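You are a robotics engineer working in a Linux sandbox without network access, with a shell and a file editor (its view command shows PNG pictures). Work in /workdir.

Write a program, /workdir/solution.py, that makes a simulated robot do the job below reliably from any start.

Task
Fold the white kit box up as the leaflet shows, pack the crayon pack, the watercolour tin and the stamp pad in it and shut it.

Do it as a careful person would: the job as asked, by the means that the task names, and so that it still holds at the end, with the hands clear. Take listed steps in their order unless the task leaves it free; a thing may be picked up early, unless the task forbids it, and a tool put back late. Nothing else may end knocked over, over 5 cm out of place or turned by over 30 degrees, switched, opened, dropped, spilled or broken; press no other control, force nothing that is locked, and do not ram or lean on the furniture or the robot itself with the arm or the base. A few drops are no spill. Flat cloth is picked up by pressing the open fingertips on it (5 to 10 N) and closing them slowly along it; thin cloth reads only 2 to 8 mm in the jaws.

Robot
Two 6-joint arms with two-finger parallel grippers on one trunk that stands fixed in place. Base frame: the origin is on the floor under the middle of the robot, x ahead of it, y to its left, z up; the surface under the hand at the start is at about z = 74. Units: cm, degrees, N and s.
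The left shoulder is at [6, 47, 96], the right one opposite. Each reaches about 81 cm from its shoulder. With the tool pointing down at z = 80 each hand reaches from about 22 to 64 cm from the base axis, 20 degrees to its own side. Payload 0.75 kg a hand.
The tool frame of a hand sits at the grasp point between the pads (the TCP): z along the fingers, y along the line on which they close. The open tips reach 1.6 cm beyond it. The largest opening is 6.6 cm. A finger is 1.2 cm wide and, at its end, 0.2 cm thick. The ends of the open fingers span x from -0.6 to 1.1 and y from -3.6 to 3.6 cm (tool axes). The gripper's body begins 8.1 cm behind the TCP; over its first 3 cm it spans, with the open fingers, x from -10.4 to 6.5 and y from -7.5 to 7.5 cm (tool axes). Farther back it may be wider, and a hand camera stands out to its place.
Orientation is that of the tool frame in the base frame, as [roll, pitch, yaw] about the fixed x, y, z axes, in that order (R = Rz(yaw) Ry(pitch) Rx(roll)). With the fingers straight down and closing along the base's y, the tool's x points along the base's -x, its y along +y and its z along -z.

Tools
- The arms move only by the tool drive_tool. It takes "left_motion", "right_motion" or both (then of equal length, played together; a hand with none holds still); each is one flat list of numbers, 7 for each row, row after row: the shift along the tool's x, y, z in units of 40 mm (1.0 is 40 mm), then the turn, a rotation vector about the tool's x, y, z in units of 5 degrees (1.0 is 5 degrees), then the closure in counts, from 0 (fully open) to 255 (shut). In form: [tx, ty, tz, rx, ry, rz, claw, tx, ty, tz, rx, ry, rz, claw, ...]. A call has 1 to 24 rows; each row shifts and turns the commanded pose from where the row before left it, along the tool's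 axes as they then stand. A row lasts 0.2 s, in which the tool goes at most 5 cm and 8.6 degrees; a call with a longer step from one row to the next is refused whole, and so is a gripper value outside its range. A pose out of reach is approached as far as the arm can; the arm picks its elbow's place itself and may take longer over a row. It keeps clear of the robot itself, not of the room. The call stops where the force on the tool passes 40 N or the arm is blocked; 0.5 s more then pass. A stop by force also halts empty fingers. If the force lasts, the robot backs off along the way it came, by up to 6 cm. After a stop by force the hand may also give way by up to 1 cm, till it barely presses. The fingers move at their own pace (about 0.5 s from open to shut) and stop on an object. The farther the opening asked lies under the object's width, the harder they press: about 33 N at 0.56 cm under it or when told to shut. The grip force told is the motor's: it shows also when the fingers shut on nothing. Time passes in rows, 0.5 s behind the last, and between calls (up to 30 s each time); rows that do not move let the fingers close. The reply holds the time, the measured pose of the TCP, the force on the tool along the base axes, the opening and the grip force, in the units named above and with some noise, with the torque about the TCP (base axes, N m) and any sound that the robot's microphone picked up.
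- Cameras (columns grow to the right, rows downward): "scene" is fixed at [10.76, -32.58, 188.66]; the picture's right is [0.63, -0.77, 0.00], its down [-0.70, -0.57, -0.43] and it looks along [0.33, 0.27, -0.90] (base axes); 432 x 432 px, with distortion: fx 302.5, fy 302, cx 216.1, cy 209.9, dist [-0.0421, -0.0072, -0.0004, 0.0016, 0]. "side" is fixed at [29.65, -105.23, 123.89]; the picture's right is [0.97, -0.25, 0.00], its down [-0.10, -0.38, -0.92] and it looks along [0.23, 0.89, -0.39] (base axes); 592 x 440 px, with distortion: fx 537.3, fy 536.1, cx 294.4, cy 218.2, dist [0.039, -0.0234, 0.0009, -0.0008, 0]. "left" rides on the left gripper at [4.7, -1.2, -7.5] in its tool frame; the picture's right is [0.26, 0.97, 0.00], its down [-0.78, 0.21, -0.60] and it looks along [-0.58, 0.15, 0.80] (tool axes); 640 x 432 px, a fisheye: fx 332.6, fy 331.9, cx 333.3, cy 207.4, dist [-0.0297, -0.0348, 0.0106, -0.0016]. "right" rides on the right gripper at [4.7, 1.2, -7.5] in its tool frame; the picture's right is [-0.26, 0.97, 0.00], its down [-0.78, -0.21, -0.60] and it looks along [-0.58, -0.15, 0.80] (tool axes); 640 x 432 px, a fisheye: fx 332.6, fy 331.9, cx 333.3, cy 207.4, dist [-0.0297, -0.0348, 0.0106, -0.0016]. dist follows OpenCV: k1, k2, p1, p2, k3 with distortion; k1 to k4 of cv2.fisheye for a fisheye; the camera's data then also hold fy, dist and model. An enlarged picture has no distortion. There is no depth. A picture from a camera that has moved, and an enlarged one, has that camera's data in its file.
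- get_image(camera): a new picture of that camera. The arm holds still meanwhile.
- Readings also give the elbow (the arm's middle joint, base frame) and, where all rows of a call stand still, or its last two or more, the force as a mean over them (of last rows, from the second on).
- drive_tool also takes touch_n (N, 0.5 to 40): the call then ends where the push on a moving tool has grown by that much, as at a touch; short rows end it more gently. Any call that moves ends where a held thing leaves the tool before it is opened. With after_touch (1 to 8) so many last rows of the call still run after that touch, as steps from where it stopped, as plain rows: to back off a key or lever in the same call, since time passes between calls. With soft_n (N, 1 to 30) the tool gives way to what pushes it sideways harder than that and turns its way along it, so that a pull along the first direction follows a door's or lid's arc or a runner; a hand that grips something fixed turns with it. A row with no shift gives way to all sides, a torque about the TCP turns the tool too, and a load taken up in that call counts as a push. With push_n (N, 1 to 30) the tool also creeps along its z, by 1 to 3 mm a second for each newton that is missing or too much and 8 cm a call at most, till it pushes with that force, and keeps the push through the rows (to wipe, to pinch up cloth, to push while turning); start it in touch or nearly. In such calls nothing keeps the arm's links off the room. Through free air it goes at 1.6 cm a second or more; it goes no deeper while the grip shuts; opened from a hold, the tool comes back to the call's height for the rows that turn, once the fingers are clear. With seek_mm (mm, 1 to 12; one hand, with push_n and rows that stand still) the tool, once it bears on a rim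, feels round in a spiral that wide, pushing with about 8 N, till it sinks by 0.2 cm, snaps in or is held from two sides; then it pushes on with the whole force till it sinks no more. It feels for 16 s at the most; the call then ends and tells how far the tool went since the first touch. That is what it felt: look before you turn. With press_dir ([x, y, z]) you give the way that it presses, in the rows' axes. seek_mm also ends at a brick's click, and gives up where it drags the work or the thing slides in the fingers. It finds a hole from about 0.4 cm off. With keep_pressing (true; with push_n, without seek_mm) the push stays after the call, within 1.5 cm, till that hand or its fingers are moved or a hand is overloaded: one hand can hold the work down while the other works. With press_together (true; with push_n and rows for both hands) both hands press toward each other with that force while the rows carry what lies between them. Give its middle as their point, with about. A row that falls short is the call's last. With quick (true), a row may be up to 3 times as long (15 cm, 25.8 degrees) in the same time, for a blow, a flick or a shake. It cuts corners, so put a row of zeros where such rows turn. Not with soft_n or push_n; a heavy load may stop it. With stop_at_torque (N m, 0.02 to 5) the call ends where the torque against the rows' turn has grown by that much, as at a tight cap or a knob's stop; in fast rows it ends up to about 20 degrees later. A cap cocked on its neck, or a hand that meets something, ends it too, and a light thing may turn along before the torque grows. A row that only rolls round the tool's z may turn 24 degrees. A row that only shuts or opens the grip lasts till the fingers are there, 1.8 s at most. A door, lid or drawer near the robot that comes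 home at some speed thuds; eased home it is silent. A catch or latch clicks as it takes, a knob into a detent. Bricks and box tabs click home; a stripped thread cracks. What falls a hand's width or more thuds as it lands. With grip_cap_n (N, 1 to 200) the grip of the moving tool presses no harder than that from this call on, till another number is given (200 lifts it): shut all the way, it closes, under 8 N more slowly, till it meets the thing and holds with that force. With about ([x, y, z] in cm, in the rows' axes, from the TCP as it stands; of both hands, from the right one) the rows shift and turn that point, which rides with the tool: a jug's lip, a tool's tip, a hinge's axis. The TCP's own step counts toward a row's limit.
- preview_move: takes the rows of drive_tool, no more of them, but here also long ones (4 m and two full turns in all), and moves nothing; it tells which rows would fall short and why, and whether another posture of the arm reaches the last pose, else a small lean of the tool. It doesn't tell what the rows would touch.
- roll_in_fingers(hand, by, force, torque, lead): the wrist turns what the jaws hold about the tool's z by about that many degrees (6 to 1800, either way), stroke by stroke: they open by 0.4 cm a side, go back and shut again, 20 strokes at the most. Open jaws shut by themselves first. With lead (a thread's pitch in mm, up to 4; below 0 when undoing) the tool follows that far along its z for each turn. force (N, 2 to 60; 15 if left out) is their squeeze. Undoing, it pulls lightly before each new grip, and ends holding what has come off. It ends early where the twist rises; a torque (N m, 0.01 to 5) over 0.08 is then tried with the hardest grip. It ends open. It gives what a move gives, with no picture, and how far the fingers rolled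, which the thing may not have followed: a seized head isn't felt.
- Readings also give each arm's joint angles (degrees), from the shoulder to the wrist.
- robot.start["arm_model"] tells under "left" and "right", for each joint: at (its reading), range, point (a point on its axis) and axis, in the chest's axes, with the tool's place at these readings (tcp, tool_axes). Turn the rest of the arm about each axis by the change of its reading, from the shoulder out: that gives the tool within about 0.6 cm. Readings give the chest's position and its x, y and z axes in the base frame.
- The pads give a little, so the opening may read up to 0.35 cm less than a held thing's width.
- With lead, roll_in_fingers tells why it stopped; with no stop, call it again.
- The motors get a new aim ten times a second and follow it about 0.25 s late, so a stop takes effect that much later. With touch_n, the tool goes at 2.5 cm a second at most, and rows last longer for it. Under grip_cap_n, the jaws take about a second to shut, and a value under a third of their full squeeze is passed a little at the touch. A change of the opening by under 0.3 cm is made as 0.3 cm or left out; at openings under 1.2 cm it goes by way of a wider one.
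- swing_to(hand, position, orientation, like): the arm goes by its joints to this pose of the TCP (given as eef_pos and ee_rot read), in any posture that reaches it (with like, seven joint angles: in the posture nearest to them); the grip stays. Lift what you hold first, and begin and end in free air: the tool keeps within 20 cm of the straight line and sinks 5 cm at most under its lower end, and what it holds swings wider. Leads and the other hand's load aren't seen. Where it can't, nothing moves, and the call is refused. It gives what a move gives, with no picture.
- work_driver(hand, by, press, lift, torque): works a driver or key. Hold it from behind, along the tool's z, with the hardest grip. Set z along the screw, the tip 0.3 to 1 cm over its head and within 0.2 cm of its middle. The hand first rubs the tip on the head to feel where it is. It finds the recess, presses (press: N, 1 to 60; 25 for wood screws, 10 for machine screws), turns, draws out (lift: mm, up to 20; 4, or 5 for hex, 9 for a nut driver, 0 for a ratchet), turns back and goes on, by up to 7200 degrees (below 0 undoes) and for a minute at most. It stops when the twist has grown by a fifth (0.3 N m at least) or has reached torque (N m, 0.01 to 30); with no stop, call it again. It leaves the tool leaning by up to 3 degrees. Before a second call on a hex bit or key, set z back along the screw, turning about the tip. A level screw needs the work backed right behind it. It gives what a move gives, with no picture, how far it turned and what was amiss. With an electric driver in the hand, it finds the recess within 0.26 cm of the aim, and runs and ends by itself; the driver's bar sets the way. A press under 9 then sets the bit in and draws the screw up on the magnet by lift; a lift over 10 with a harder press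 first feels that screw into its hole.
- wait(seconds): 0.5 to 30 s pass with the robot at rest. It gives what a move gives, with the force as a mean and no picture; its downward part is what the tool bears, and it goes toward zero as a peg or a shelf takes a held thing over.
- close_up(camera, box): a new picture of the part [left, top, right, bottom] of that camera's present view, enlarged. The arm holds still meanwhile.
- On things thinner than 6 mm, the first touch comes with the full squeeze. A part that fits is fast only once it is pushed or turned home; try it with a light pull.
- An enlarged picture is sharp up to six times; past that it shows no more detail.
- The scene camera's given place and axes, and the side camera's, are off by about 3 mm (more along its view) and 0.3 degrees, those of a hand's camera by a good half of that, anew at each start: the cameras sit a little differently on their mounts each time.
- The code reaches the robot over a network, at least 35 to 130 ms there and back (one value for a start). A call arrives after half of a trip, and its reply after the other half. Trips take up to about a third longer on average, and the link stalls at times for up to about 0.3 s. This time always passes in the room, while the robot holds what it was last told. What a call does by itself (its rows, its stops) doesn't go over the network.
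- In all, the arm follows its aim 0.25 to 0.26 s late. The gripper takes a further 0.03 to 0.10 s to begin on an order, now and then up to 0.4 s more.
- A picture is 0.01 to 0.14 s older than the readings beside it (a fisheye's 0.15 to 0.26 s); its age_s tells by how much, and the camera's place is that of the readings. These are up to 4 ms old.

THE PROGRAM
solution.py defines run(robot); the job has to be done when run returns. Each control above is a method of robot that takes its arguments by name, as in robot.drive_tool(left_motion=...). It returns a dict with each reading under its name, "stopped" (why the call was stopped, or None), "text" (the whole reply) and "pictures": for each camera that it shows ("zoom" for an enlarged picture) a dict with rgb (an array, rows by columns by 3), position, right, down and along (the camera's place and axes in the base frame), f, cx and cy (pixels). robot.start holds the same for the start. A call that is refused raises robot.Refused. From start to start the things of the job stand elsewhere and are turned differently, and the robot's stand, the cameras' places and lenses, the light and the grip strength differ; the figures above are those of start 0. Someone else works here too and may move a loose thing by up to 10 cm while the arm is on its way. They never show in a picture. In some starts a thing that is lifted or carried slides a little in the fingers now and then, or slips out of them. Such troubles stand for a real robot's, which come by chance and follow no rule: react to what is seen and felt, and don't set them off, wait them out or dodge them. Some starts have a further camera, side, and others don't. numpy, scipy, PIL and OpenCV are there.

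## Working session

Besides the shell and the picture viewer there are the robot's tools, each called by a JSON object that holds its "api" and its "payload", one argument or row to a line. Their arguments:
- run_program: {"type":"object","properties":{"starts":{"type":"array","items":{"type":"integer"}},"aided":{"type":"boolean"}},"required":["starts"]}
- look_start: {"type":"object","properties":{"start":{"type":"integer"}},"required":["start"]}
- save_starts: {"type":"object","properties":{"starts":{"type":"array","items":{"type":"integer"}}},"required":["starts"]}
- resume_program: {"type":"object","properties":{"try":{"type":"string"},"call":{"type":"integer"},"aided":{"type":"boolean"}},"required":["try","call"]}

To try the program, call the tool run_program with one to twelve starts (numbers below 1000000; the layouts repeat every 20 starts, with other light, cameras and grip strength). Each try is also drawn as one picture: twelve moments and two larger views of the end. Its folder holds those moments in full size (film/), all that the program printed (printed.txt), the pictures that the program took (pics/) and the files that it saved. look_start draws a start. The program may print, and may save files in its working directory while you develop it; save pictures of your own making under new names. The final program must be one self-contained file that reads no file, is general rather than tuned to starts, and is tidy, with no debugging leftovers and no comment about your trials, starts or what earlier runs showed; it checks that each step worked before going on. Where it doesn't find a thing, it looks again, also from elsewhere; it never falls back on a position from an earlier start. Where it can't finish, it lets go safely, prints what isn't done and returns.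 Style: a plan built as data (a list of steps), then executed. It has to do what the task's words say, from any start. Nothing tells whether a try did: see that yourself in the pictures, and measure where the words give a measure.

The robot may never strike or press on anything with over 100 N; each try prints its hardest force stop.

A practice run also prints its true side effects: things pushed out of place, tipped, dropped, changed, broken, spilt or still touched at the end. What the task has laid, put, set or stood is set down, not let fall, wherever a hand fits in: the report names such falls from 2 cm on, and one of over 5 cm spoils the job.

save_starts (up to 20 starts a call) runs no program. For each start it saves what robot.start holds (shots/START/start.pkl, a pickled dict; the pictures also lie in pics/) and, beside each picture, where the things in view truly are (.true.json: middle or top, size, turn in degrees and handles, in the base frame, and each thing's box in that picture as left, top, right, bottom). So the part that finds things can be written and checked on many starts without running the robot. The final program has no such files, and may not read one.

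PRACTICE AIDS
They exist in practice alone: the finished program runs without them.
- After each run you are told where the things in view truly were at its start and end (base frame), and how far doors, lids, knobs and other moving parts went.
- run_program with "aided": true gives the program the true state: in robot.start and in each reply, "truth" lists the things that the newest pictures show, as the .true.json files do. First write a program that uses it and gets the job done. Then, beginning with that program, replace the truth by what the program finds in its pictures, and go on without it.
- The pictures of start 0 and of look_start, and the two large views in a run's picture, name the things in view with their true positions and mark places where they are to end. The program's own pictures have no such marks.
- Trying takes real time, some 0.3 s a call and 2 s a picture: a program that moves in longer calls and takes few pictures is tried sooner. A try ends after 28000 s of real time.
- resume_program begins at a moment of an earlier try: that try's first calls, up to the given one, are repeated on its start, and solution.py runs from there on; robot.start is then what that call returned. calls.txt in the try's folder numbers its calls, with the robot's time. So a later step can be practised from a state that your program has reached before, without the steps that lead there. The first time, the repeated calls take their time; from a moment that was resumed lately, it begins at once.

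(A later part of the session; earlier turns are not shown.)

```bash
cd /workdir; cat src/d_arms.py; cat dev/hook.py; cat dev/T.py
```

```text
# ---------------------------------------------------------------- the arms

STIFFNESS = np.array([0.75, 4.0, 4.2, 2.0, 3.0, 2.0])  # N m for each degree that a joint trails
LOAD_STEP = 4.0  # by how much a pressing force grows in one row
PARKED = {LEFT: tool_at([31, 28, 96], aim(-62, 58), OPEN), RIGHT: tool_at([28, -36, 99], aim(55, 60), OPEN)}
ASIDE = {LEFT: tool_at([40, 47, 101], aim(-70, 48), OPEN), RIGHT: tool_at([38, -48, 103], aim(65, 48), OPEN)}


def other_hand(hand):
    return LEFT if hand == RIGHT else RIGHT


def play_limits(q):
    """How far each joint's aim must lead, moving backward and forward, to overcome its friction."""
    shoulder = np.interp(q[1], [-10, 20, 60], [1.65, 2.35, 2.7])
    return np.array([-0.18, -shoulder, -0.85, -0.2, -0.3, -0.2]), np.array([0.22, 0.0, 0.0, 0.2, 0.2, 0.2])


def track_ease(track):
    """How well a track of joint angles keeps off the limits and the singular postures; 1 is ample."""
    if track is None:
        return -9.0
    return min(np.minimum(track - JOINT_MIN, JOINT_MAX - track).min() / 10, (np.abs(track[:, 4]).min() - 4) / 18,
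               (track[:, 2].min() - ELBOW_BEND - 8) / 15)


def best_posture(hand, way):
    """The ease of a way and the joint angles at its start from which it is easiest."""
    options = [(min(track_ease(follow(hand, way, q)), 1.0) - 0.3 * (q[4] < 0), q) for q in postures(hand, way[0])]
    return max(options, key=lambda option: option[0], default=(-9.0, None))


def way_ease(hand, way, boxes=(), zones=KEEP_OUT):
    """How comfortable a way is, given the box's state at each of its poses; 1 is ample, 0 too tight."""
    ease = best_posture(hand, way)[0]
    if ease > -1:
        ease = min(ease, *(room_gap(hand_points(hand, pose), zones) / 1.5 for pose in way),
                   *(hand_points(hand, pose, BODY_ONLY)[:, 2].min() - TABLE for pose in way),
                   *(hand_gap(hand, pose, box.points(), BODY_ONLY) for pose, box in zip(way, boxes)))
    return ease


class Arm:
    """What is asked of one arm, and what has been sent to get it there."""

    def __init__(self, hand):
        self.hand = hand
        self.q = np.zeros(6)       # the joint readings that are wanted
        self.opening = OPEN
        self.error = np.zeros(6)   # true joint angles less their readings, as its camera tells
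        self.force = 0.0           # the force that the tool is to press down with
        self.load = 0.0            # the part of it that has been taken up
        self.strain = np.zeros(6)  # the wanted angles plus the deflection that gives this load
        self.play = np.zeros(6)
        self.sent = None

    @property
    def pose(self):
        return Pose(*forward(self.hand, self.q + self.error)[:2], self.opening)

    def row(self, q, opening):
        """The row of drive_tool that brings the readings to q in spite of friction and load."""
        q, self.load = np.clip(q, JOINT_MIN + 1, JOINT_MAX - 1), min(self.force, self.load + LOAD_STEP)
        strain = q - jacobian(self.hand, q)[2] * self.load / STIFFNESS if self.load else q
        self.play = np.clip(self.play + 5 * (strain - self.strain), *play_limits(q))
        self.q, self.opening, self.strain = q, opening, strain
        place, axes = forward(self.hand, strain + self.play)[:2]
        shift, turn = self.sent.R.T @ (place - self.sent.p), to_rotvec(self.sent.R.T @ axes)
        share = min(1.0, 4.9 / (np.linalg.norm(shift) + 1e-9), np.radians(8.5) / (np.linalg.norm(turn) + 1e-9))
        self.sent = self.sent.toward(Pose(place, axes, opening), share)
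        return [*(shift * share / 4), *(np.degrees(turn) * share / 5), 255 * (1 - np.clip(opening / OPEN, 0, 1))]


class Arms:
    """Moves the hands through true poses and keeps the robot's latest readings."""

    def __init__(self, robot):
        self.robot, self.readings = robot, robot.start
        self.arm = {hand: Arm(hand) for hand in HANDS}
        self.clicks = 0
        for hand in HANDS:
            self.arm[hand].opening = self.width(hand)
            self.accept_readings(hand)

    def call(self, tool, **arguments):
        try:
            self.readings = getattr(self.robot, tool)(**arguments)
        except self.robot.Refused as refusal:
            raise Setback(f"{tool} was refused: {refusal}") from refusal
        self.clicks += str(self.readings.get("heard")).count("click")
        return self.readings

    def pose(self, hand):
        return self.arm[hand].pose

    def width(self, hand):
        return self.readings[f"{hand}_width"]

    def read_pose(self, hand):
        axes = Rotation.from_euler("xyz", self.readings[f"{hand}_ee_rot"], degrees=True).as_matrix()
        return Pose(np.array(self.readings[f"{hand}_eef_pos"]), axes, self.width(hand))

    def read_joints(self, hand):
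        q = np.delete(self.readings[f"{hand}_joint angles"], 2)
        exact = follow(hand, [self.read_pose(hand)], q) if abs(q[4]) > 8 else None
        return q if exact is None else exact[0]

    def reached(self, hand):
        """The true pose that the readings stand for."""
        return Pose(*forward(hand, self.read_joints(hand) + self.arm[hand].error)[:2], self.width(hand))

    def accept_readings(self, hand):
        """Go on from where the arm is, as the robot does after a stop."""
        arm = self.arm[hand]
        arm.q = arm.strain = self.read_joints(hand)
        arm.sent, arm.play, arm.force, arm.load = self.read_pose(hand), np.zeros(6), 0.0, 0.0

    def accept_posture(self, hand):
        """Near its singular posture the wrist may have turned over; then plan on from the posture it is in."""
        arm, read = self.arm[hand], self.read_joints(hand)
        if np.abs(read - arm.q)[3:].max() > 60:
            choices = [read + wrap(q - read) for q in postures(hand, Pose(*forward(hand, arm.q)[:2], 0))]
            arm.q = arm.strain = min(choices, key=lambda q: np.abs(q - read).sum(), default=read)

    def play(self, tracks, **options):
        """Send tracks of (joint readings, opening) to one arm or, in step, to both."""
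        while any(tracks.values()):
            rows = {f"{hand}_motion": [float(x) for q, opening in track[:24] for x in self.arm[hand].row(q, opening)]
                    for hand, track in tracks.items()}
            reply = self.call("drive_tool", **rows, **options)
            stopped, done = reply["stopped"] or "", 24
            if "held thing left" in stopped:
                # A springy panel gives this report too, so the steps judge by the jaws' width.
                row = re.search(r"row (\d+)", stopped)
                count = len(next(iter(tracks.values())))
                done = min(int(row.group(1)) - 1 if row else 23, count - 1)
                for hand, arm in self.arm.items():
                    arm.sent = self.read_pose(hand)
                    tracks.setdefault(hand, [(arm.q, arm.opening)] * count)
            elif stopped:
                for hand in HANDS:
                    self.accept_readings(hand)
                raise Setback(stopped.split("(the readings")[0])
            elif "out of reach" in reply["text"]:
                # The call ends with the row that fell short; after a near miss the others still follow.
                short = re.search(r"row (\d+):.*short by ([\d.]+) cm and ([\d.]+) deg", reply["text"])
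                if not short or float(short[2]) > 1.2 or float(short[3]) > 9:
                    for hand in tracks:
                        self.accept_readings(hand)
                    raise Setback("a pose is out of reach")
                done = int(short[1])
                for hand in tracks:
                    arm = self.arm[hand]
                    arm.sent = Pose(*forward(hand, self.read_joints(hand) + arm.strain - arm.q + arm.play)[:2], arm.opening)
            tracks = {hand: track[done:] for hand, track in tracks.items()}
        for hand in tracks:
            self.accept_posture(hand)

    def move(self, ways, pace=2.8, **options):
        """Take one hand, or both in step, through lists of poses, `pace` cm in each row."""
        tracks = {hand: [] for hand in ways}
        last = {hand: self.pose(hand) for hand in ways}
        joints = {hand: self.arm[hand].q + self.arm[hand].error for hand in ways}
        for goals in zip(*ways.values()):
            goals = dict(zip(ways, goals))
            length = max(max(np.linalg.norm(goal.p - last[hand].p) / pace,
                             angle_between(last[hand].R, goal.R) / min(6.0, 3 * pace)) for hand, goal in goals.items())
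            count = max(1, int(np.ceil(length - 1e-3)))
            for count in (count, 2 * count, 4 * count):
                legs = {hand: [last[hand].toward(goal, (i + 1) / count) for i in range(count)]
                        for hand, goal in goals.items()}
                angles = {hand: follow(hand, leg, joints[hand]) for hand, leg in legs.items()}
                for hand, q in angles.items():
                    if q is None or (q < JOINT_MIN - 8).any() or (q > JOINT_MAX + 8).any():
                        raise Setback(f"a way is beyond the {hand} arm's joints")
                if max(np.abs(np.diff([joints[hand], *q], axis=0)).max() for hand, q in angles.items()) < 18:
                    break
            for hand, leg in legs.items():
                tracks[hand] += [(q - self.arm[hand].error, pose.opening) for q, pose in zip(angles[hand], leg)]
                last[hand], joints[hand] = leg[-1], angles[hand][-1]
        self.play(tracks, **options)

    def go(self, hand, *way, **options):
        self.move({hand: way}, **options)

    def settle(self, goals):
        """Bring free hands to their poses, and make good what the readings show to be missing."""
        self.move({hand: [goal] for hand, goal in goals.items()}, pace=2.0)
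        missing = {hand: goal.tip - self.reached(hand).tip for hand, goal in goals.items()}
        if max(np.linalg.norm(miss) for miss in missing.values()) > 0.25:
            self.move({hand: [goals[hand].shifted(np.clip(miss, -1, 1))] for hand, miss in missing.items()})

    def jaws(self, hands, opening, **options):
        self.play({hand: [(self.arm[hand].q, opening)] * 2 for hand in hands}, **options)

    def wait(self, seconds):
        self.call("wait", seconds=seconds)

    def bear(self, forces):
        """Press down with these forces from the height at which the tools now stand."""
        ways, rows = {}, 1 + int(max(0, *(force - self.arm[hand].load for hand, force in forces.items())) / LOAD_STEP)
        for hand, force in forces.items():
            self.arm[hand].force = force
            ways[hand] = [self.pose(hand).shifted(Z * (self.reached(hand).tip - self.pose(hand).tip)[2])] * rows
        self.move(ways)

    def press(self, goals, force):
        """Land with the fingertips at the goals and keep pressing down there."""
        self.move({hand: [goal.shifted(Z * 1.5)] for hand, goal in goals.items()})
        self.move({hand: [goal] for hand, goal in goals.items()}, pace=0.8)
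        for _ in range(4):
            before = [self.reached(hand).tip[2] for hand in goals]
            self.bear(dict.fromkeys(goals, force))
            if max(height - self.reached(hand).tip[2] for hand, height in zip(goals, before)) < 0.15:
                break

    def lift(self, hands, height):
        """Stop pressing and rise straight up."""
        for hand in hands:
            self.arm[hand].force = 0.0
        self.move({hand: [self.reached(hand).opened(self.arm[hand].opening).shifted(Z * up) for up in (0.2, height)]
                   for hand in hands}, pace=2.0)

    def swing(self, hand, q):
        """Go to the joint readings q by swing_to, which also fixes the commanded pose outright."""
        arm = self.arm[hand]
        place, axes = forward(hand, q)[:2]
        reply = self.call("swing_to", hand=hand, position=place.tolist(), like=np.insert(q, 2, 0).tolist(),
                          orientation=Rotation.from_matrix(axes).as_euler("xyz", degrees=True).tolist())
        self.accept_readings(hand)
        if reply["stopped"]:
            raise Setback(reply["stopped"])
        arm.sent, arm.play = Pose(place, axes, arm.opening), np.clip(q - arm.q, *play_limits(q))

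    def free_gap(self, hand, pose, cloud):
        """Room round a travelling hand: to the table, the keep-out zones, the box and the other arm."""
        points = hand_points(hand, pose)
        return min(room_gap(points), points[:, 2].min() - TABLE, hand_gap(hand, pose, cloud),
                   arms_gap({hand: pose, other_hand(hand): self.pose(other_hand(hand))}) - 1.5)

    def travel(self, hand, goal, box, q=None):
        """Go through free air to a pose, by the joints, over the box if need be."""
        arm, cloud = self.arm[hand], box.points()
        if arm.force:
            self.lift([hand], 7)
        start = arm.q + arm.error
        q = best_posture(hand, [goal])[1] if q is None else q
        if q is None:
            raise Setback("a pose is out of reach")
        if start[4] * q[4] < 0:
            high = PARKED[hand].shifted(Z * 8)
            before, after = postures(hand, high)[::1 if start[4] > 0 else -1]
            before, after = (np.clip(joints, JOINT_MIN + 40, JOINT_MAX - 40) for joints in (before, after))
            self.travel(hand, Pose(*forward(hand, before)[:2], goal.opening), box, before)
            self.swing(hand, after)
            start = arm.q + arm.error
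        here = arm.pose
        needed = min(2.5, *(self.free_gap(hand, pose.opened(goal.opening), cloud) - 0.3 for pose in (here, goal)))
        best = (-99, None)
        for rise, back in ((0, 0), (5, 0), (5, 4), (10, 0), (10, 4), (16, 0), (16, 4), (24, 0)):
            top = max(here.p[2], goal.p[2]) + rise
            vias = [follow(hand, [pose.backed(back).shifted(Z * min(top - pose.p[2], rise + 8))], joints)
                    for pose, joints in ((here, start), (goal, q))] if rise else []
            stops = [start, *(via[0] for via in vias if track_ease(via) > 0), q]
            track = np.vstack([np.linspace(a, b, 2 + int(max(
                np.abs(b - a).sum() / 11, np.abs(b - a).max() / 5.5,
                np.linalg.norm(forward(hand, a)[0] - forward(hand, b)[0]) / 2.6)))[1:] for a, b in zip(stops, stops[1:])])
            gap = min(self.free_gap(hand, Pose(*forward(hand, joints)[:2], goal.opening), cloud) for joints in track[::2])
            best = max(best, (gap, track), key=lambda option: option[0])
            if gap >= needed:
                break
        if best[0] < min(needed, 0.0) - 0.5:
            raise Setback(f"no free way for the {hand} hand")
        self.play({hand: [(joints - arm.error, goal.opening) for joints in best[1]]})

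    def park(self, hand, box):
        if np.linalg.norm(self.pose(hand).p - PARKED[hand].p) > 3 or angle_between(self.pose(hand).R, PARKED[hand].R) > 20:
            self.travel(hand, PARKED[hand], box)
            self.swing(hand, self.arm[hand].q)


# ================================================================ development hook
import sys, pickle, traceback, os, time
np.set_printoptions(suppress=True, linewidth=200, precision=2)
TRUTH = {'right side': ('near', (-12.06, 0), (-9.4, 0)), 'left side': ('far', (12.06, 0), (9.4, 0)),
         'right front ear': ('near front ear', (-12.05, 10.76), (-12.12, 7.82)), 'right back ear': ('near back ear', (-12.05, -10.76), (-12.12, -7.82)),
         'left front ear': ('far front ear', (12.05, 10.76), (12.12, 7.82)), 'left back ear': ('far back ear', (12.05, -10.76), (12.12, -7.82)),
         'front wall': ('front', (0, 10.82), (0, 8.15)), 'wall top': ('top', (0, 13.8), (0, 13.46)), 'inner wall': ('inner', (0, 16.74), (0, 14.12)),
         'back wall': ('back', (0, -10.82), (0, -8.15)), 'lid': ('lid', (0, -21.14), (0, -13.47)),
         'right lid wing': ('near wing', (-11, -21.47), (-8.95, -21.15)), 'left lid wing': ('far wing', (11, -21.47), (8.95, -21.15))}
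SHORT = {n: ''.join(w[0] for w in n.split()).upper() if ' ' in n else n for n in CREASES}


def from_truth(truth, fresh, expected=None):
    a = {**(expected.angles if expected else {}), **{(TRUTH[n][0] if n in TRUTH else 'flap'): t['now'] for n, t in truth.items() if 'now' in t and n in fresh}}
    m = Box([0, 0, 0], np.eye(3), a); A = []; B = []
    def chain(k): return k == 'base' or (any(TRUTH.get(n, [0])[0] == k for n in fresh) and chain(BLANK.panels[k].parent))
    for n in fresh:
        t = truth[n]
        if n == 'white kit box' and 'centre' in t and t.get('size', [0, 0, 0])[2] < 0.5: A.append(np.zeros(3)); B.append(t['centre'])
        if n in TRUTH:
            k, ce, pv = TRUTH[n]
            if chain(BLANK.panels[k].parent) and 'pivot' in t: A.append(m.point(k, *pv)); B.append(t['pivot'])
            if chain(k) and 'centre' in t: A.append(m.point(k, *ce)); B.append(t['centre'])
    if len(A) < 3: return None
    A = np.array(A); B = np.array(B, float)
    R = Rotation.align_vectors(B - B.mean(0), A - A.mean(0))[0].as_matrix()
    return Box(B.mean(0) - R @ A.mean(0), R, a)


def brief(b, o=None):
    return (f"{np.round(b.middle, 1)} th {b.heading:.0f} up {np.round(np.degrees(np.arcsin(b.axes[2, :2])))} "
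            + ' '.join(f'{SHORT[k]}={v:.0f}' for k, v in b.angles.items() if abs(v - (o.angles[k] if o else 0)) > 1.9))


class Spy:
    """counts calls and gathers the truth"""
    def __init__(s, robot):
        s.robot, s.start, s.Refused = robot, robot.start, robot.Refused
        s.n, s.truth, s.fresh, s.shots, s.t = 0, {}, [], [], 0
    def __getattr__(s, tool):
        def call(**k):
            try: r = getattr(s.robot, tool)(**k)
            except s.Refused as e: print('  REFUSED', tool, str(e)[:200]); raise
            s.n += 1; s.t = r.get('t', s.t)
            if tool in ('get_image', 'close_up'):
                p = dict(next(iter(r['pictures'].values()))); name = f"v{s.n:04d}_{k['camera']}.png"
                if PICTURES: cv2.imwrite(name, p['rgb'][..., ::-1])
                p['rgb'] = name; s.shots.append((k['camera'], p, k.get('box')))
                for t in r.get('truth') or []:
                    n = t['name'].replace('white kit box ', ''); s.truth[n] = t
                    if n not in s.fresh: s.fresh.append(n)
            else:
                s.fresh, s.shots = [], []
                extra = [l for l in r['text'].split('\n') if not re.match(r'(t:|left_|right_|chest|left joints|right joints|stops so far|$)', l)]
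                if extra: print(f'  [{s.n}] TXT', ' | '.join(extra)[:200])
            return r
        return call


def hands_line(job, box):
    out = ''
    for h in HANDS:
        r = job.arms.reached(h)
        if hand_gap(h, r, box.points()) < 1.5:
            out += f" | {h[0].upper()} {np.round(box.local(r.tip), 1)} e{np.round(box.axes.T @ (r.tip - job.arms.pose(h).tip), 1)} F{np.round(box.axes.T @ job.arms.readings[h + '_force']).astype(int)} w{job.arms.width(h)}"
    return out


LOG = []
_see = Job.see


def shoot(job, box, hands):
    for cam in ('scene', 'side'):
        c = job.arms.robot.cams.get(cam)
        if c is None: continue
        P = box.points() if box else np.array([[25, -40, 74], [65, 20, 74], [25, 40, 74], [65, -40, 74.]])
        d = P - c['position']; q = np.c_[d @ c['right'], d @ c['down']] / (d @ c['along'])[:, None] * c['f'] + [c['cx'], c['cy']]
        m = 5 * c['f'] / (d @ c['along']).mean(); H, W = c['rgb'].shape[:2]
        lo, hi = np.clip(q.min(0) - m, 0, [W, H]), np.clip(q.max(0) + m, 0, [W, H])
        job.arms.robot.close_up(camera=cam, box=[int(x) for x in (*lo, *hi)])
    for h in hands: job.arms.robot.get_image(camera=h)


def entry(job, **more):
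    spy = job.arms.robot
    LOG.append(dict(n=spy.n, step=STATE['step'], shots=list(spy.shots), truth=dict(spy.truth), fresh=list(spy.fresh), joints={h: job.arms.read_joints(h) for h in HANDS},
                    error={h: job.arms.arm[h].error.copy() for h in HANDS}, grips=[tuple(g) for g in job.grips.values()],
                    readings={k: v for k, v in job.arms.readings.items() if k not in ('pictures', 'truth', 'arm_model')}, **more))
    spy.shots = []


plain = lambda b: b and (b.middle, b.axes, b.angles)
SHOWN = [None]


def dev_see(job, expected=None, hands=(), lost=False):
    spy = job.arms.robot; expected = expected or job.box
    if type(spy.robot).__name__ == 'Fake':
        job.box = spy.robot.see(expected, lost, job); return job.box
    failure, before = None, freeze({k: v for k, v in vars(job.eyes).items() if k in ('errors', 'covariance', 'box', 'white')})
    try: _see(job, expected, hands, lost)
    except Setback as e: failure = e
    true = from_truth(spy.truth, spy.fresh, job.box) if spy.truth else None
    if MODE == 'truth' and true: job.box, failure = true, None
    caller = sys._getframe(1).f_code.co_name; shown = true or job.box; F = job.eyes.last[0]
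    line = f'[{spy.n}] {spy.t:.0f}s {caller}: {brief(shown, SHOWN[0])}{hands_line(job, job.box)}'
    if true:
        bad = {SHORT[k]: round(job.box.angles[k] - v) for k, v in true.angles.items() if abs(job.box.angles[k] - v) > 6}
        off, turn = job.box.middle - true.middle, angle_between(job.box.axes, true.axes)
        if bad or np.linalg.norm(off) > 0.9 or turn > 3: line += f" ## off {np.round(off, 1)} {turn:.0f}d {' '.join(f'{k}{v:+d}' for k, v in bad.items())}"
    if failure or F.found.sum() < 0.72 * F.seen.sum(): line += f" ## {'LOST' if failure else 'weak'} {F.found.sum():.0f}/{F.seen.sum():.0f}"
    print(line, flush=True); SHOWN[0] = shown
    entry(job, caller=caller, hands=list(hands), lost=lost, true=plain(true), expected=plain(expected), found=plain(job.box), eyes=before)
    if failure: raise failure
    return job.box


_find = Job.find


def goods_truth(goods, t):
    return block(goods).placed(*t['centre'][:2], t['yaw'], t['centre'][2] - goods.size[2] / 2 - TABLE - CARD / 2)


def dev_find(job, goods, expected=None, hands=(), spread=GOODS_SPREAD):
    spy = job.arms.robot
    if type(spy.robot).__name__ == 'Fake':
        job.lying[goods] = expected or goods_truth(goods, spy.robot.truth[goods.name]); return job.lying[goods]
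    failure, before = None, freeze({k: v for k, v in vars(job.eyes).items() if k in ('errors', 'covariance', 'box', 'white')})
    try: _find(job, goods, expected, hands, spread)
    except Setback as e: failure = e
    t = spy.truth.get(goods.name); true = t and goods_truth(goods, t); F = job.eyes.last[0]; got = F.state
    print(f'[{spy.n}] {spy.t:.0f}s {goods.name}: {np.round(got.middle, 1)} {got.heading:.0f} in box {np.round(job.box.local(got.middle), 1)} {F.found.sum():.0f}/{F.seen.sum():.0f} views {len(spy.shots)}', 'LOST' if failure else '',
          f'tilt {t["tilt"]} fresh {goods.name in spy.fresh} off {np.round(got.middle - true.middle, 1)} {wrap(2 * (got.heading - true.heading)) / 2:.0f}' if t else '', f'w{job.arms.width(LEFT)}', flush=True)
    entry(job, caller='find', goods=goods.name, hands=list(hands), true=plain(job.box), expected=plain(expected), found=plain(got), eyes=before)
    if failure: raise failure
    return job.lying[goods]


Job.see, Job.find = dev_see, dev_find
STATE = {'step': 0}


def freeze(x):
    if isinstance(x, Box): return ('Box', x.middle, x.axes, x.angles, next((tuple(g) for g in (TIN, CRAYONS, PAD) if block(g).shape is x.shape), None))
    if isinstance(x, (Pose, Grip)): return (type(x).__name__, *x)
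    if isinstance(x, dict): return {(('Goods', *k) if isinstance(k, Goods) else k): freeze(v) for k, v in x.items()}
    return x.copy() if isinstance(x, np.ndarray) else x


def thaw(x):
    if isinstance(x, tuple) and x and isinstance(x[0], str):
        if x[0] == 'Box': return Box(*x[1:4], block(Goods(*x[4])).shape if x[4] else BLANK)
        if x[0] in ('Pose', 'Goods', 'Grip'): return globals()[x[0]](*x[1:])
    if isinstance(x, dict): return {thaw(k): thaw(v) for k, v in x.items()}
    return x


def mark(job, key):
    spy = job.arms.robot
    MARKS[key] = pickle.loads(pickle.dumps(dict(n=spy.n, truth=spy.truth, cams=spy.cams, arm={h: freeze(vars(a)) for h, a in job.arms.arm.items()}, clicks=job.arms.clicks,
                      readings={k: v for k, v in job.arms.readings.items() if k not in ('pictures', 'truth')},
                      job=freeze({k: v for k, v in vars(job).items() if k not in ('arms', 'eyes')}), eyes=freeze({k: v for k, v in vars(job.eyes).items() if k not in ('arms', 'last', 'fixed')}))))
    print(f'== mark {key} call {spy.n} t {spy.t:.0f}', flush=True)


MARKS = {}


def where():
    tb = sys.exc_info()[2]
    while tb.tb_next: tb = tb.tb_next
    L = tb.tb_frame.f_locals
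    print('   ', {k: (np.round(v[-1]) if k == 'q' and v is not None and np.ndim(v) == 2 else v) for k, v in L.items() if k in ('q', 'joints', 'hand', 'needed')}, L['best'][0] if 'best' in L else '')


def run(robot):
    old = sys.stdout; sys.stdout = open('out.txt', 'w'); spy = Spy(robot); t0 = time.time()
    try:
        first = 0
        if RESUME and (robot.start['t'] > 0 or type(robot).__name__ == 'Fake'):
            MARKS.update(pickle.load(open(RESUME[0] + '/marks.pkl', 'rb'))); s = MARKS[RESUME[1]]
            spy.start = {**s['readings'], 'pictures': s['cams']}; job = Job(spy)
            spy.n, spy.truth, spy.cams, job.arms.clicks = s['n'], s['truth'], s['cams'], s['clicks']
            for h in HANDS: vars(job.arms.arm[h]).update(thaw(s['arm'][h]))
            vars(job).update(thaw(s['job'])); vars(job.eyes).update(thaw(s['eyes']))
            for k in [k for k, v in MARKS.items() if v['n'] > s['n']]: del MARKS[k]
            first = RESUME[1] if isinstance(RESUME[1], int) else len(PLAN)
        else:
            spy.cams = {k: v for k, v in robot.start['pictures'].items() if k in ('scene', 'side')}
            job = Job(spy); start(job)
        for number in range(first, min(len(PLAN), LAST)):
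            STATE['step'] = number; mark(job, number); print('==', PLAN[number].name)
            if not carry_out(job, PLAN[number]):
                print('NOT DONE', PLAN[number].name); break
        else:
            if first < min(len(PLAN), LAST): mark(job, min(len(PLAN), LAST))
            if 'extra' in globals(): extra(job)
        print('END', brief(job.box), 'real', round(time.time() - t0))
    except Exception:
        traceback.print_exc(file=sys.stdout, limit=-4); where()
    finally:
        pickle.dump(MARKS, open('marks.pkl', 'wb')); pickle.dump(LOG, open('log.pkl', 'wb'))
        sys.stdout.close(); sys.stdout = old
"""compact table: python3 dev/T.py RUN_START STEP 'front,top,...' [every]"""
import sys,pickle,glob,importlib.util,numpy as np
spec=importlib.util.spec_from_file_location('sol','/workdir/solution.py'); S=importlib.util.module_from_spec(spec); spec.loader.exec_module(S)
np.set_printoptions(suppress=True,linewidth=200,precision=1)
LONG={v:k for k,v in S.SHORT.items()}
def load(name):
    r,s=name.split('_'); return pickle.load(open(glob.glob(f'/workdir/runs/{r}_start{s}')[0]+'/log.pkl','rb'))
def B(p): return p and S.Box(*p)
def tool(e,h): return S.Pose(*S.forward(h,e['joints'][h]+e['error'][h])[:2],e['readings'][h+'_width'])
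if __name__=='__main__':
    names=sys.argv[3].split(','); lo,hi=(map(int,sys.argv[4].split('-')) if len(sys.argv)>4 else (0,9999))
    for name in sys.argv[1].split(','):
        print('##',name,' '.join(names)); last=None
        for e in load(name):
            if e['step']!=int(sys.argv[2]) or e['caller']=='find' or not lo<=e['n']<=hi: continue
            t,f=B(e['true']) or B(e['found']),B(e['found'])
            s=' '.join(f"{t.angles[LONG[k]]:.0f}"+(f"({f.angles[LONG[k]]:.0f})" if abs(f.angles[LONG[k]]-t.angles[LONG[k]])>7 else '') for k in names)
            hs=''
            for h in S.HANDS:
                p=tool(e,h)
                if S.hand_gap(h,p,t.points())<1.5: hs+=f" {h[0].upper()}{' '.join(f'{x:.1f}' for x in t.local(p.tip))}"+(f" w{p.opening:.1f}" if p.opening>0.05 else '')
            tilt=np.degrees(np.arcsin(t.axes[2,:2]))
            line=f"{e['caller'][:4]} {s} |{hs}"+(f" up{np.round(tilt).astype(int)}" if abs(tilt).max()>2 else '')
            if line!=last: print(e['n'],line)
            last=line
```

```bash
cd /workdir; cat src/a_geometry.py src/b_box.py
```

```text
"""Fold the kit box, pack the three goods in it and shut it.

Lengths are in cm, angles in degrees, forces in N. The file holds, in this order: the geometry
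of the robot and of the box, the vision, the arm control, the steps and the plan.
"""
import itertools
import re
from collections import namedtuple
from functools import lru_cache

import cv2
import numpy as np
from scipy.spatial import ConvexHull
from scipy.spatial.transform import Rotation


class Setback(Exception):
    """A step did not go as planned; the hands let go and it is tried afresh."""


# ---------------------------------------------------------------- basic geometry

X, Y, Z = np.eye(3)
TABLE = 74.0
LEFT, RIGHT = HANDS = ("left", "right")


def unit(vector):
    return np.asarray(vector, float) / np.linalg.norm(vector)


def from_rotvec(radians):
    return cv2.Rodrigues(np.asarray(radians, float))[0]


def to_rotvec(matrix):
    return Rotation.from_matrix(matrix).as_rotvec()


def rot(axis, degrees):
    return from_rotvec(unit(axis) * np.radians(degrees))


def wrap(degrees):
    return (degrees + 180) % 360 - 180


def angle_between(first, second):
    return np.degrees(np.linalg.norm(to_rotvec(first.T @ second)))


def corners(xs, ys, zs):
    return np.array(list(itertools.product(xs, ys, zs)), float)


def along(start, end, spacing):
    """Points from start to end, both included, at most `spacing` apart."""
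    return np.linspace(start, end, int(np.linalg.norm(np.subtract(end, start)) / spacing) + 2)


# ---------------------------------------------------------------- the robot

OPEN = 6.6
TIP = np.array([0.3, 0.0, 1.6])
SHOULDER = {LEFT: np.array([6.0, 47.0, 96.0]), RIGHT: np.array([6.0, -47.0, 96.0])}
MIRROR = {LEFT: -1, RIGHT: 1}
UPPER_ARM, ELBOW_BEND, FOREARM, HAND = 30.594, 11.31, 30.0, 20.0
JOINT_MIN = np.array([-175, -104, 2, -175, -105, -175])
JOINT_MAX = np.array([175, 70, 178, 175, 126, 175])
FINGER = np.vstack([corners([-0.2, 0.85], [0, 0.2], [1.6]), corners([-2.6, 1.9], [0, 1.9], [-3.2]),
                    corners([3.1], [0.4, 2.7], [-5.0, -6.5]), corners([-3.7], [0, 2.7], [-6.5, -8.2]),
                    corners([1.5], [0, 2.7], [-8.2])])


class Pose(namedtuple("Pose", "p R opening")):
    """Place and axes of a tool, and the opening of its jaws."""

    @property
    def tip(self):
        return self.p + self.R @ TIP

    def shifted(self, by):
        return self._replace(p=self.p + by)

    def backed(self, distance):
        return self.shifted(-distance * self.R[:, 2])

    def opened(self, opening):
        return self._replace(opening=opening)

    def toward(self, other, share):
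        turn = from_rotvec(to_rotvec(self.R.T @ other.R) * share)
        return Pose(self.p + (other.p - self.p) * share, self.R @ turn,
                    self.opening + (other.opening - self.opening) * share)


def tool_at(point, axes, opening=0.0, spot=TIP):
    """The pose that puts a spot of the tool, by default the fingertips' middle, at a point."""
    return Pose(np.asarray(point, float) - axes @ spot, axes, opening)


def tool_axes(pointing, closing):
    z = unit(pointing)
    y = unit(closing - z * (closing @ z))
    return np.column_stack([np.cross(y, z), y, z])


def aim(heading, dip, roll=0):
    """Axes of a tool pointing `dip` below a heading; at roll 0 its jaws close level."""
    return rot(Z, heading) @ rot(Y, 90 + dip) @ rot(Z, roll)


def forward(hand, q):
    """TCP, tool axes, wrist and elbow at the six joint angles q."""
    sign = MIRROR[hand]
    waist = rot(Z, sign * q[0])
    elbow = SHOULDER[hand] + waist @ rot(Y, q[1] + ELBOW_BEND)[:, 2] * UPPER_ARM
    forearm = waist @ rot(Y, q[1] + q[2])
    wrist = elbow + forearm[:, 2] * FOREARM
    axes = forearm @ rot(Z, sign * q[3]) @ rot(Y, q[4]) @ rot(Z, sign * q[5])
    return wrist + axes[:, 2] * HAND, axes, wrist, elbow


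def postures(hand, pose):
    """The two sets of joint angles that give a pose (none beyond reach), limits not heeded."""
    sign = MIRROR[hand]
    wrist = pose.p - pose.R[:, 2] * HAND - SHOULDER[hand]
    cosine = (wrist @ wrist - UPPER_ARM ** 2 - FOREARM ** 2) / (2 * UPPER_ARM * FOREARM)
    if cosine > 1:
        return []
    bend = np.arccos(cosine)
    lean = (np.arctan2(np.hypot(wrist[0], wrist[1]), wrist[2])
            - np.arctan2(FOREARM * np.sin(bend), UPPER_ARM + FOREARM * np.cos(bend)))
    heading, lean, bend = np.degrees([np.arctan2(wrist[1], wrist[0]), lean, bend])
    m = (rot(Z, heading) @ rot(Y, lean + bend)).T @ pose.R
    roll, pitch, spin = np.degrees([np.arctan2(m[1, 2], m[0, 2]), np.arccos(np.clip(m[2, 2], -1, 1)),
                                    np.arctan2(m[2, 1], -m[2, 0])])
    arm = [sign * heading, lean - ELBOW_BEND, bend + ELBOW_BEND]
    return [np.array(arm + [sign * roll, pitch, sign * spin]),
            np.array(arm + [wrap(sign * roll + 180), -pitch, wrap(sign * spin + 180)])]


def follow(hand, way, q):
    """Joint angles along a way that is begun near q, or None where it is out of reach."""
    track = []
    for pose in way:
        choices = [q + wrap(choice - q) for choice in postures(hand, pose) if choice[4] * q[4] > 0]
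        if not choices:
            return None
        q = choices[0]
        track.append(q)
    return np.array(track)


def jacobian(hand, q):
    """Metres that the TCP goes for each radian of each joint."""
    here = forward(hand, q)[0]
    return np.column_stack([forward(hand, q + step)[0] - here for step in np.eye(6) * 0.01]) / np.radians(1)


Solid = namedtuple("Solid", "planes points")


def solid(vertices):
    hull = ConvexHull(vertices)
    edges = {tuple(sorted(pair)) for face in hull.simplices for pair in itertools.combinations(face, 2)}
    points = np.vstack([along(vertices[a], vertices[b], 1.2) for a, b in edges])
    return Solid(np.unique(hull.equations.round(4), axis=0), np.unique(points.round(1), axis=0))


@lru_cache(maxsize=None)
def hand_solids(hand, opening):
    """Convex parts of a hand in its tool frame: the two fingers, then the body and the cameras."""
    finger = FINGER + [0, opening / 2, 0]
    camera = 1.2 * MIRROR[hand]
    return [solid(part) for part in (
        finger, finger * [1, -1, 1],
        corners([-3.2, 1.6], [-7.5, 7.5], [-7.2, -10.6]),
        corners([-3.2, 3.2], [-3.0, 3.0], [-10.6, -23.0]),
        corners([-11.2, -6.3], [-2.2, 2.2], [-9.8, -14.0]),
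        corners([3.9, 6.4], [camera - 1.1, camera + 1.1], [-7.2, -9.6]))]


WHOLE_HAND, BODY_ONLY = slice(None), slice(2, None)


def hand_points(hand, pose, parts=WHOLE_HAND):
    solids = hand_solids(hand, round(pose.opening * 4) / 4)[parts]
    return np.vstack([part.points for part in solids]) @ pose.R.T + pose.p


def hand_gap(hand, pose, points, parts=WHOLE_HAND):
    """About how far the nearest of some points is from a hand; negative inside it."""
    local = (points - pose.p) @ pose.R
    return min((local @ part.planes[:, :3].T + part.planes[:, 3]).max(1).min()
               for part in hand_solids(hand, round(pose.opening * 4) / 4)[parts])


def forearm_points(hand, pose):
    choices = postures(hand, pose)
    return along(*forward(hand, choices[0])[2:], 3.0) if choices else pose.p[None]


def arms_gap(poses):
    """Room between the two arms."""
    gaps = []
    for hand, other in (HANDS, HANDS[::-1]):
        gaps.append(hand_gap(hand, poses[hand], hand_points(other, poses[other])))
        gaps.append(hand_gap(hand, poses[hand], forearm_points(other, poses[other])) - 3.0)
    return min(gaps)


# Lower and upper corners of the space that hands and box stay out of: the robot's stand, and
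# the back and the left end of the table, where other things are kept.
STAND = ([-40, -70, 81.5], [18, 70, 83.3])
BACK_OF_TABLE = [([64, -18, 70], [95, 22, 85]), ([64, -60, 70], [95, -17, 98])]
LEFT_END = ([26, 21, 70], [66, 45, 76.6])
KEEP_OUT = [STAND, *BACK_OF_TABLE, LEFT_END]


def room_gap(points, zones=KEEP_OUT):
    return min(np.maximum(low - points, points - high).max(1).min() for low, high in zones)


# ---------------------------------------------------------------- the box
# The flat blank has axes u and v: the base lies at the origin, the front wall toward +v, the lid
# toward -v, the "near" side toward -u. Every other panel hangs on its parent by a crease.

CARD = 0.27
Panel = namedtuple("Panel", "parent pivot axis outline")


def mirrored(half):
    return half + [(-u, v) for u, v in half[::-1]]


def blank_panels():
    panels = {
        "base": Panel(None, (0, 0), (1, 0), mirrored([(9.4, -8.15), (9.4, 8.15)])),
        "front": Panel("base", (0, 8.15), (1, 0), mirrored([(9.4, 8.15), (9.4, 13.46)])),
        "top": Panel("front", (0, 13.46), (1, 0), mirrored([(9.1, 13.46), (9.1, 14.12)])),
        "inner": Panel("top", (0, 14.12), (1, 0), mirrored([(9.1, 14.12), (8.87, 19.3)])),
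        "back": Panel("base", (0, -8.15), (-1, 0), mirrored([(9.3, -8.15), (9.3, -13.47)])),
        "lid": Panel("back", (0, -13.47), (-1, 0), mirrored([(8.95, -13.47), (8.95, -28.75)])),
        "flap": Panel("lid", (0, -28.75), (-1, 0), mirrored([(8.56, -28.75), (7.3, -33.42)]))}
    side = [(9.4, -7.85), (14.72, -7.85), (14.72, 7.85), (9.4, 7.85)]
    ear = [(9.65, 7.82), (14.54, 7.82), (14.54, 11.8), (13.5, 13.86), (9.65, 13.86)]
    wing = [(8.95, -14.0), (10.7, -14.9), (12.1, -16.5), (13.5, -19.1), (13.5, -26.35), (8.95, -28.1)]
    for name, s in (("near", -1), ("far", 1)):
        panels[name] = Panel("base", (9.4 * s, 0), (0, -s), [(u * s, v) for u, v in side])
        for end, t in (("front", 1), ("back", -1)):
            panels[f"{name} {end} ear"] = Panel(name, (0, 7.82 * t), (t, 0), [(u * s, v * t) for u, v in ear])
        panels[f"{name} wing"] = Panel("lid", (8.95 * s, 0), (0, -s), [(u * s, v) for u, v in wing])
    return panels


class Shape:
    """Flat convex panels joined by creases. Their borders are cut into stretches for the eyes to find."""

    def __init__(self, panels, thickness):
        self.panels, self.thickness, self.names = panels, thickness, list(panels)
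        self.rims = np.zeros((len(panels), 6, 3))  # the half planes that bound each panel
        self.points, stretches = {}, []
        for index, (name, panel) in enumerate(panels.items()):
            ring, rim_points = np.array([(u, v, 0.0) for u, v in panel.outline]), []
            for side, (a, b) in enumerate(zip(ring, np.roll(ring, -1, 0))):
                outward = unit(np.cross(b - a, Z))
                outward *= np.sign(outward @ (a - ring.mean(0)))
                self.rims[index, side] = *outward[:2], -outward @ a
                count = round(np.linalg.norm(b - a) / 3.2 + 0.15)
                stretches += [(index, outward, a + np.outer((i + np.linspace(0.12, 0.88, 5)) / count, b - a))
                              for i in range(count)]
                rim_points.append(along(a, b, 1.0)[:-1])
            grid = corners(*(along(low, high, 1.8) for low, high in zip(ring.min(0)[:2], ring.max(0))), [0])
            self.points[name] = np.vstack([*rim_points, grid[self.contain(grid)[index]]])
        self.owner, self.outward, self.stretches = map(np.array, zip(*stretches))
        self.joined = self.contain(self.stretches[:, 2] + 0.05 * self.outward) | (thickness == 0)
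        self.carried = np.array([[self.hangs_on(name, crease) for crease in self.names[1:]] for name in self.names])

    def contain(self, points):
        """For each panel, which points of the flat layout lie on it."""
        return (points[..., :2] @ self.rims[:, :, :2].transpose(0, 2, 1) + self.rims[:, None, :, 2] <= 0).all(-1)

    def hangs_on(self, name, crease):
        return name is not None and (name == crease or self.hangs_on(self.panels[name].parent, crease))


BLANK = Shape(blank_panels(), CARD)
CREASES = BLANK.names[1:]
WINGS, FRONT_EARS, BACK_EARS = ([f"near {part}", f"far {part}"] for part in ("wing", "front ear", "back ear"))
LATCHED = {"front": 90, "top": 80, "inner": 100, "near": 89, "far": 89, **dict.fromkeys(FRONT_EARS, 90)}


def side_of(panel):
    return -1 if panel.startswith("near") else 1


class Box:
    """A state of the box, or of one of the goods: middle and axes of its base, and the angle of every crease."""

    def __init__(self, middle, axes, angles=None, shape=BLANK):
        self.middle, self.axes, self.shape = np.array(middle, float), axes, shape
        self.angles = {**dict.fromkeys(shape.names[1:], 0.0), **(angles or {})}
        self.frames = {"base": (axes, self.middle)}

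    def __call__(self, u, v, z=0.0):
        return self.point("base", u, v, z)

    @property
    def heading(self):
        return np.degrees(np.arctan2(self.axes[1, 0], self.axes[0, 0]))

    @property
    def place(self):
        return self.middle[0], self.middle[1], self.heading

    @property
    def tilt(self):
        return np.degrees(np.arccos(min(self.axes[2, 2], 1.0)))

    @property
    def latched(self):
        return self.angles["top"] > 75

    def frame(self, name):
        """Axes and origin that take flat coordinates on a panel into the room."""
        if name not in self.frames:
            panel = self.shape.panels[name]
            axes, origin = self.frame(panel.parent)
            turn, pivot = rot([*panel.axis, 0], self.angles[name]), np.array([*panel.pivot, 0.0])
            self.frames[name] = axes @ turn, origin + axes @ (pivot - turn @ pivot)
        return self.frames[name]

    def point(self, name, u, v, z=0.0):
        axes, origin = self.frame(name)
        return origin + axes @ [u, v, z]

    def local(self, point, name="base"):
        axes, origin = self.frame(name)
        return (point - origin) @ axes

    def direction(self, u, v, z=0.0):
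        return self.axes @ [u, v, z]

    def points(self, names=None):
        return np.vstack([self.shape.points[name] @ self.frame(name)[0].T + self.frame(name)[1]
                          for name in names or self.shape.names])

    def folded(self, angles=None, **more):
        return Box(self.middle, self.axes, {**self.angles, **(angles or {}), **more}, self.shape)

    def placed(self, x, y, heading, lift=0.0):
        return Box([x, y, TABLE + CARD / 2 + lift], rot(Z, heading), self.angles, self.shape)

    def turned(self, axis, degrees, about):
        turn = rot(axis, degrees)
        return Box(about + turn @ (self.middle - about), turn @ self.axes, self.angles, self.shape)

    def changed(self, by):
        """The state after a change of its middle, of its axes and of the creases' angles, as one vector."""
        return Box(self.middle + by[:3], from_rotvec(np.radians(by[3:6])) @ self.axes,
                   {name: angle + more for (name, angle), more in zip(self.angles.items(), by[6:])}, self.shape)

    def change_to(self, other):
        return np.r_[other.middle - self.middle, np.degrees(to_rotvec(other.axes @ self.axes.T)),
                     [other.angles[name] - angle for name, angle in self.angles.items()]]

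    def toward(self, other, share):
        return self.changed(self.change_to(other) * share)

    def until(self, other, count):
        """The states that lead from this one to another."""
        return [self.toward(other, (i + 1) / count) for i in range(count)]


FLAT = Box([0, 0, TABLE + CARD / 2], np.eye(3))


def tipped_back(box, degrees):
    """The tray turned up about the back crease, while the back wall and the lid stay where they are."""
    return box.folded(back=box.angles["back"] + degrees).turned(box.direction(1, 0), degrees, box(0, -8.15))


# ---------------------------------------------------------------- the goods

Goods = namedtuple("Goods", "name size hue")
CRAYONS = Goods("crayon pack", (9.6, 5.2, 1.6), 50)
TIN = Goods("watercolour tin", (11.2, 5.0, 1.7), 220)
PAD = Goods("stamp pad", (7.8, 5.2, 1.8), 356)


@lru_cache(maxsize=None)
def block(goods):
    """One of the goods as a shut box at the origin, with its length along u."""
    u, v, height = goods.size[0] / 2, goods.size[1] / 2, goods.size[2]
    panels = {"base": Panel(None, (0, 0), (1, 0), mirrored([(u, -v), (u, v)]))}
    for s in (-1, 1):
        panels[f"side {s}"] = Panel("base", (0, s * v), (s, 0), mirrored([(u, s * v), (u, s * (v + height))]))
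        panels[f"end {s}"] = Panel("base", (s * u, 0), (0, -s), [(s * a, b) for b, a in mirrored([(v, u), (v, u + height)])])
    panels["top"] = Panel("side 1", (0, v + height), (1, 0), mirrored([(u, v + height), (u, 3 * v + height)]))
    return Box([0, 0, 0], np.eye(3), dict.fromkeys(list(panels)[1:], 90.0), Shape(panels, 0))
```

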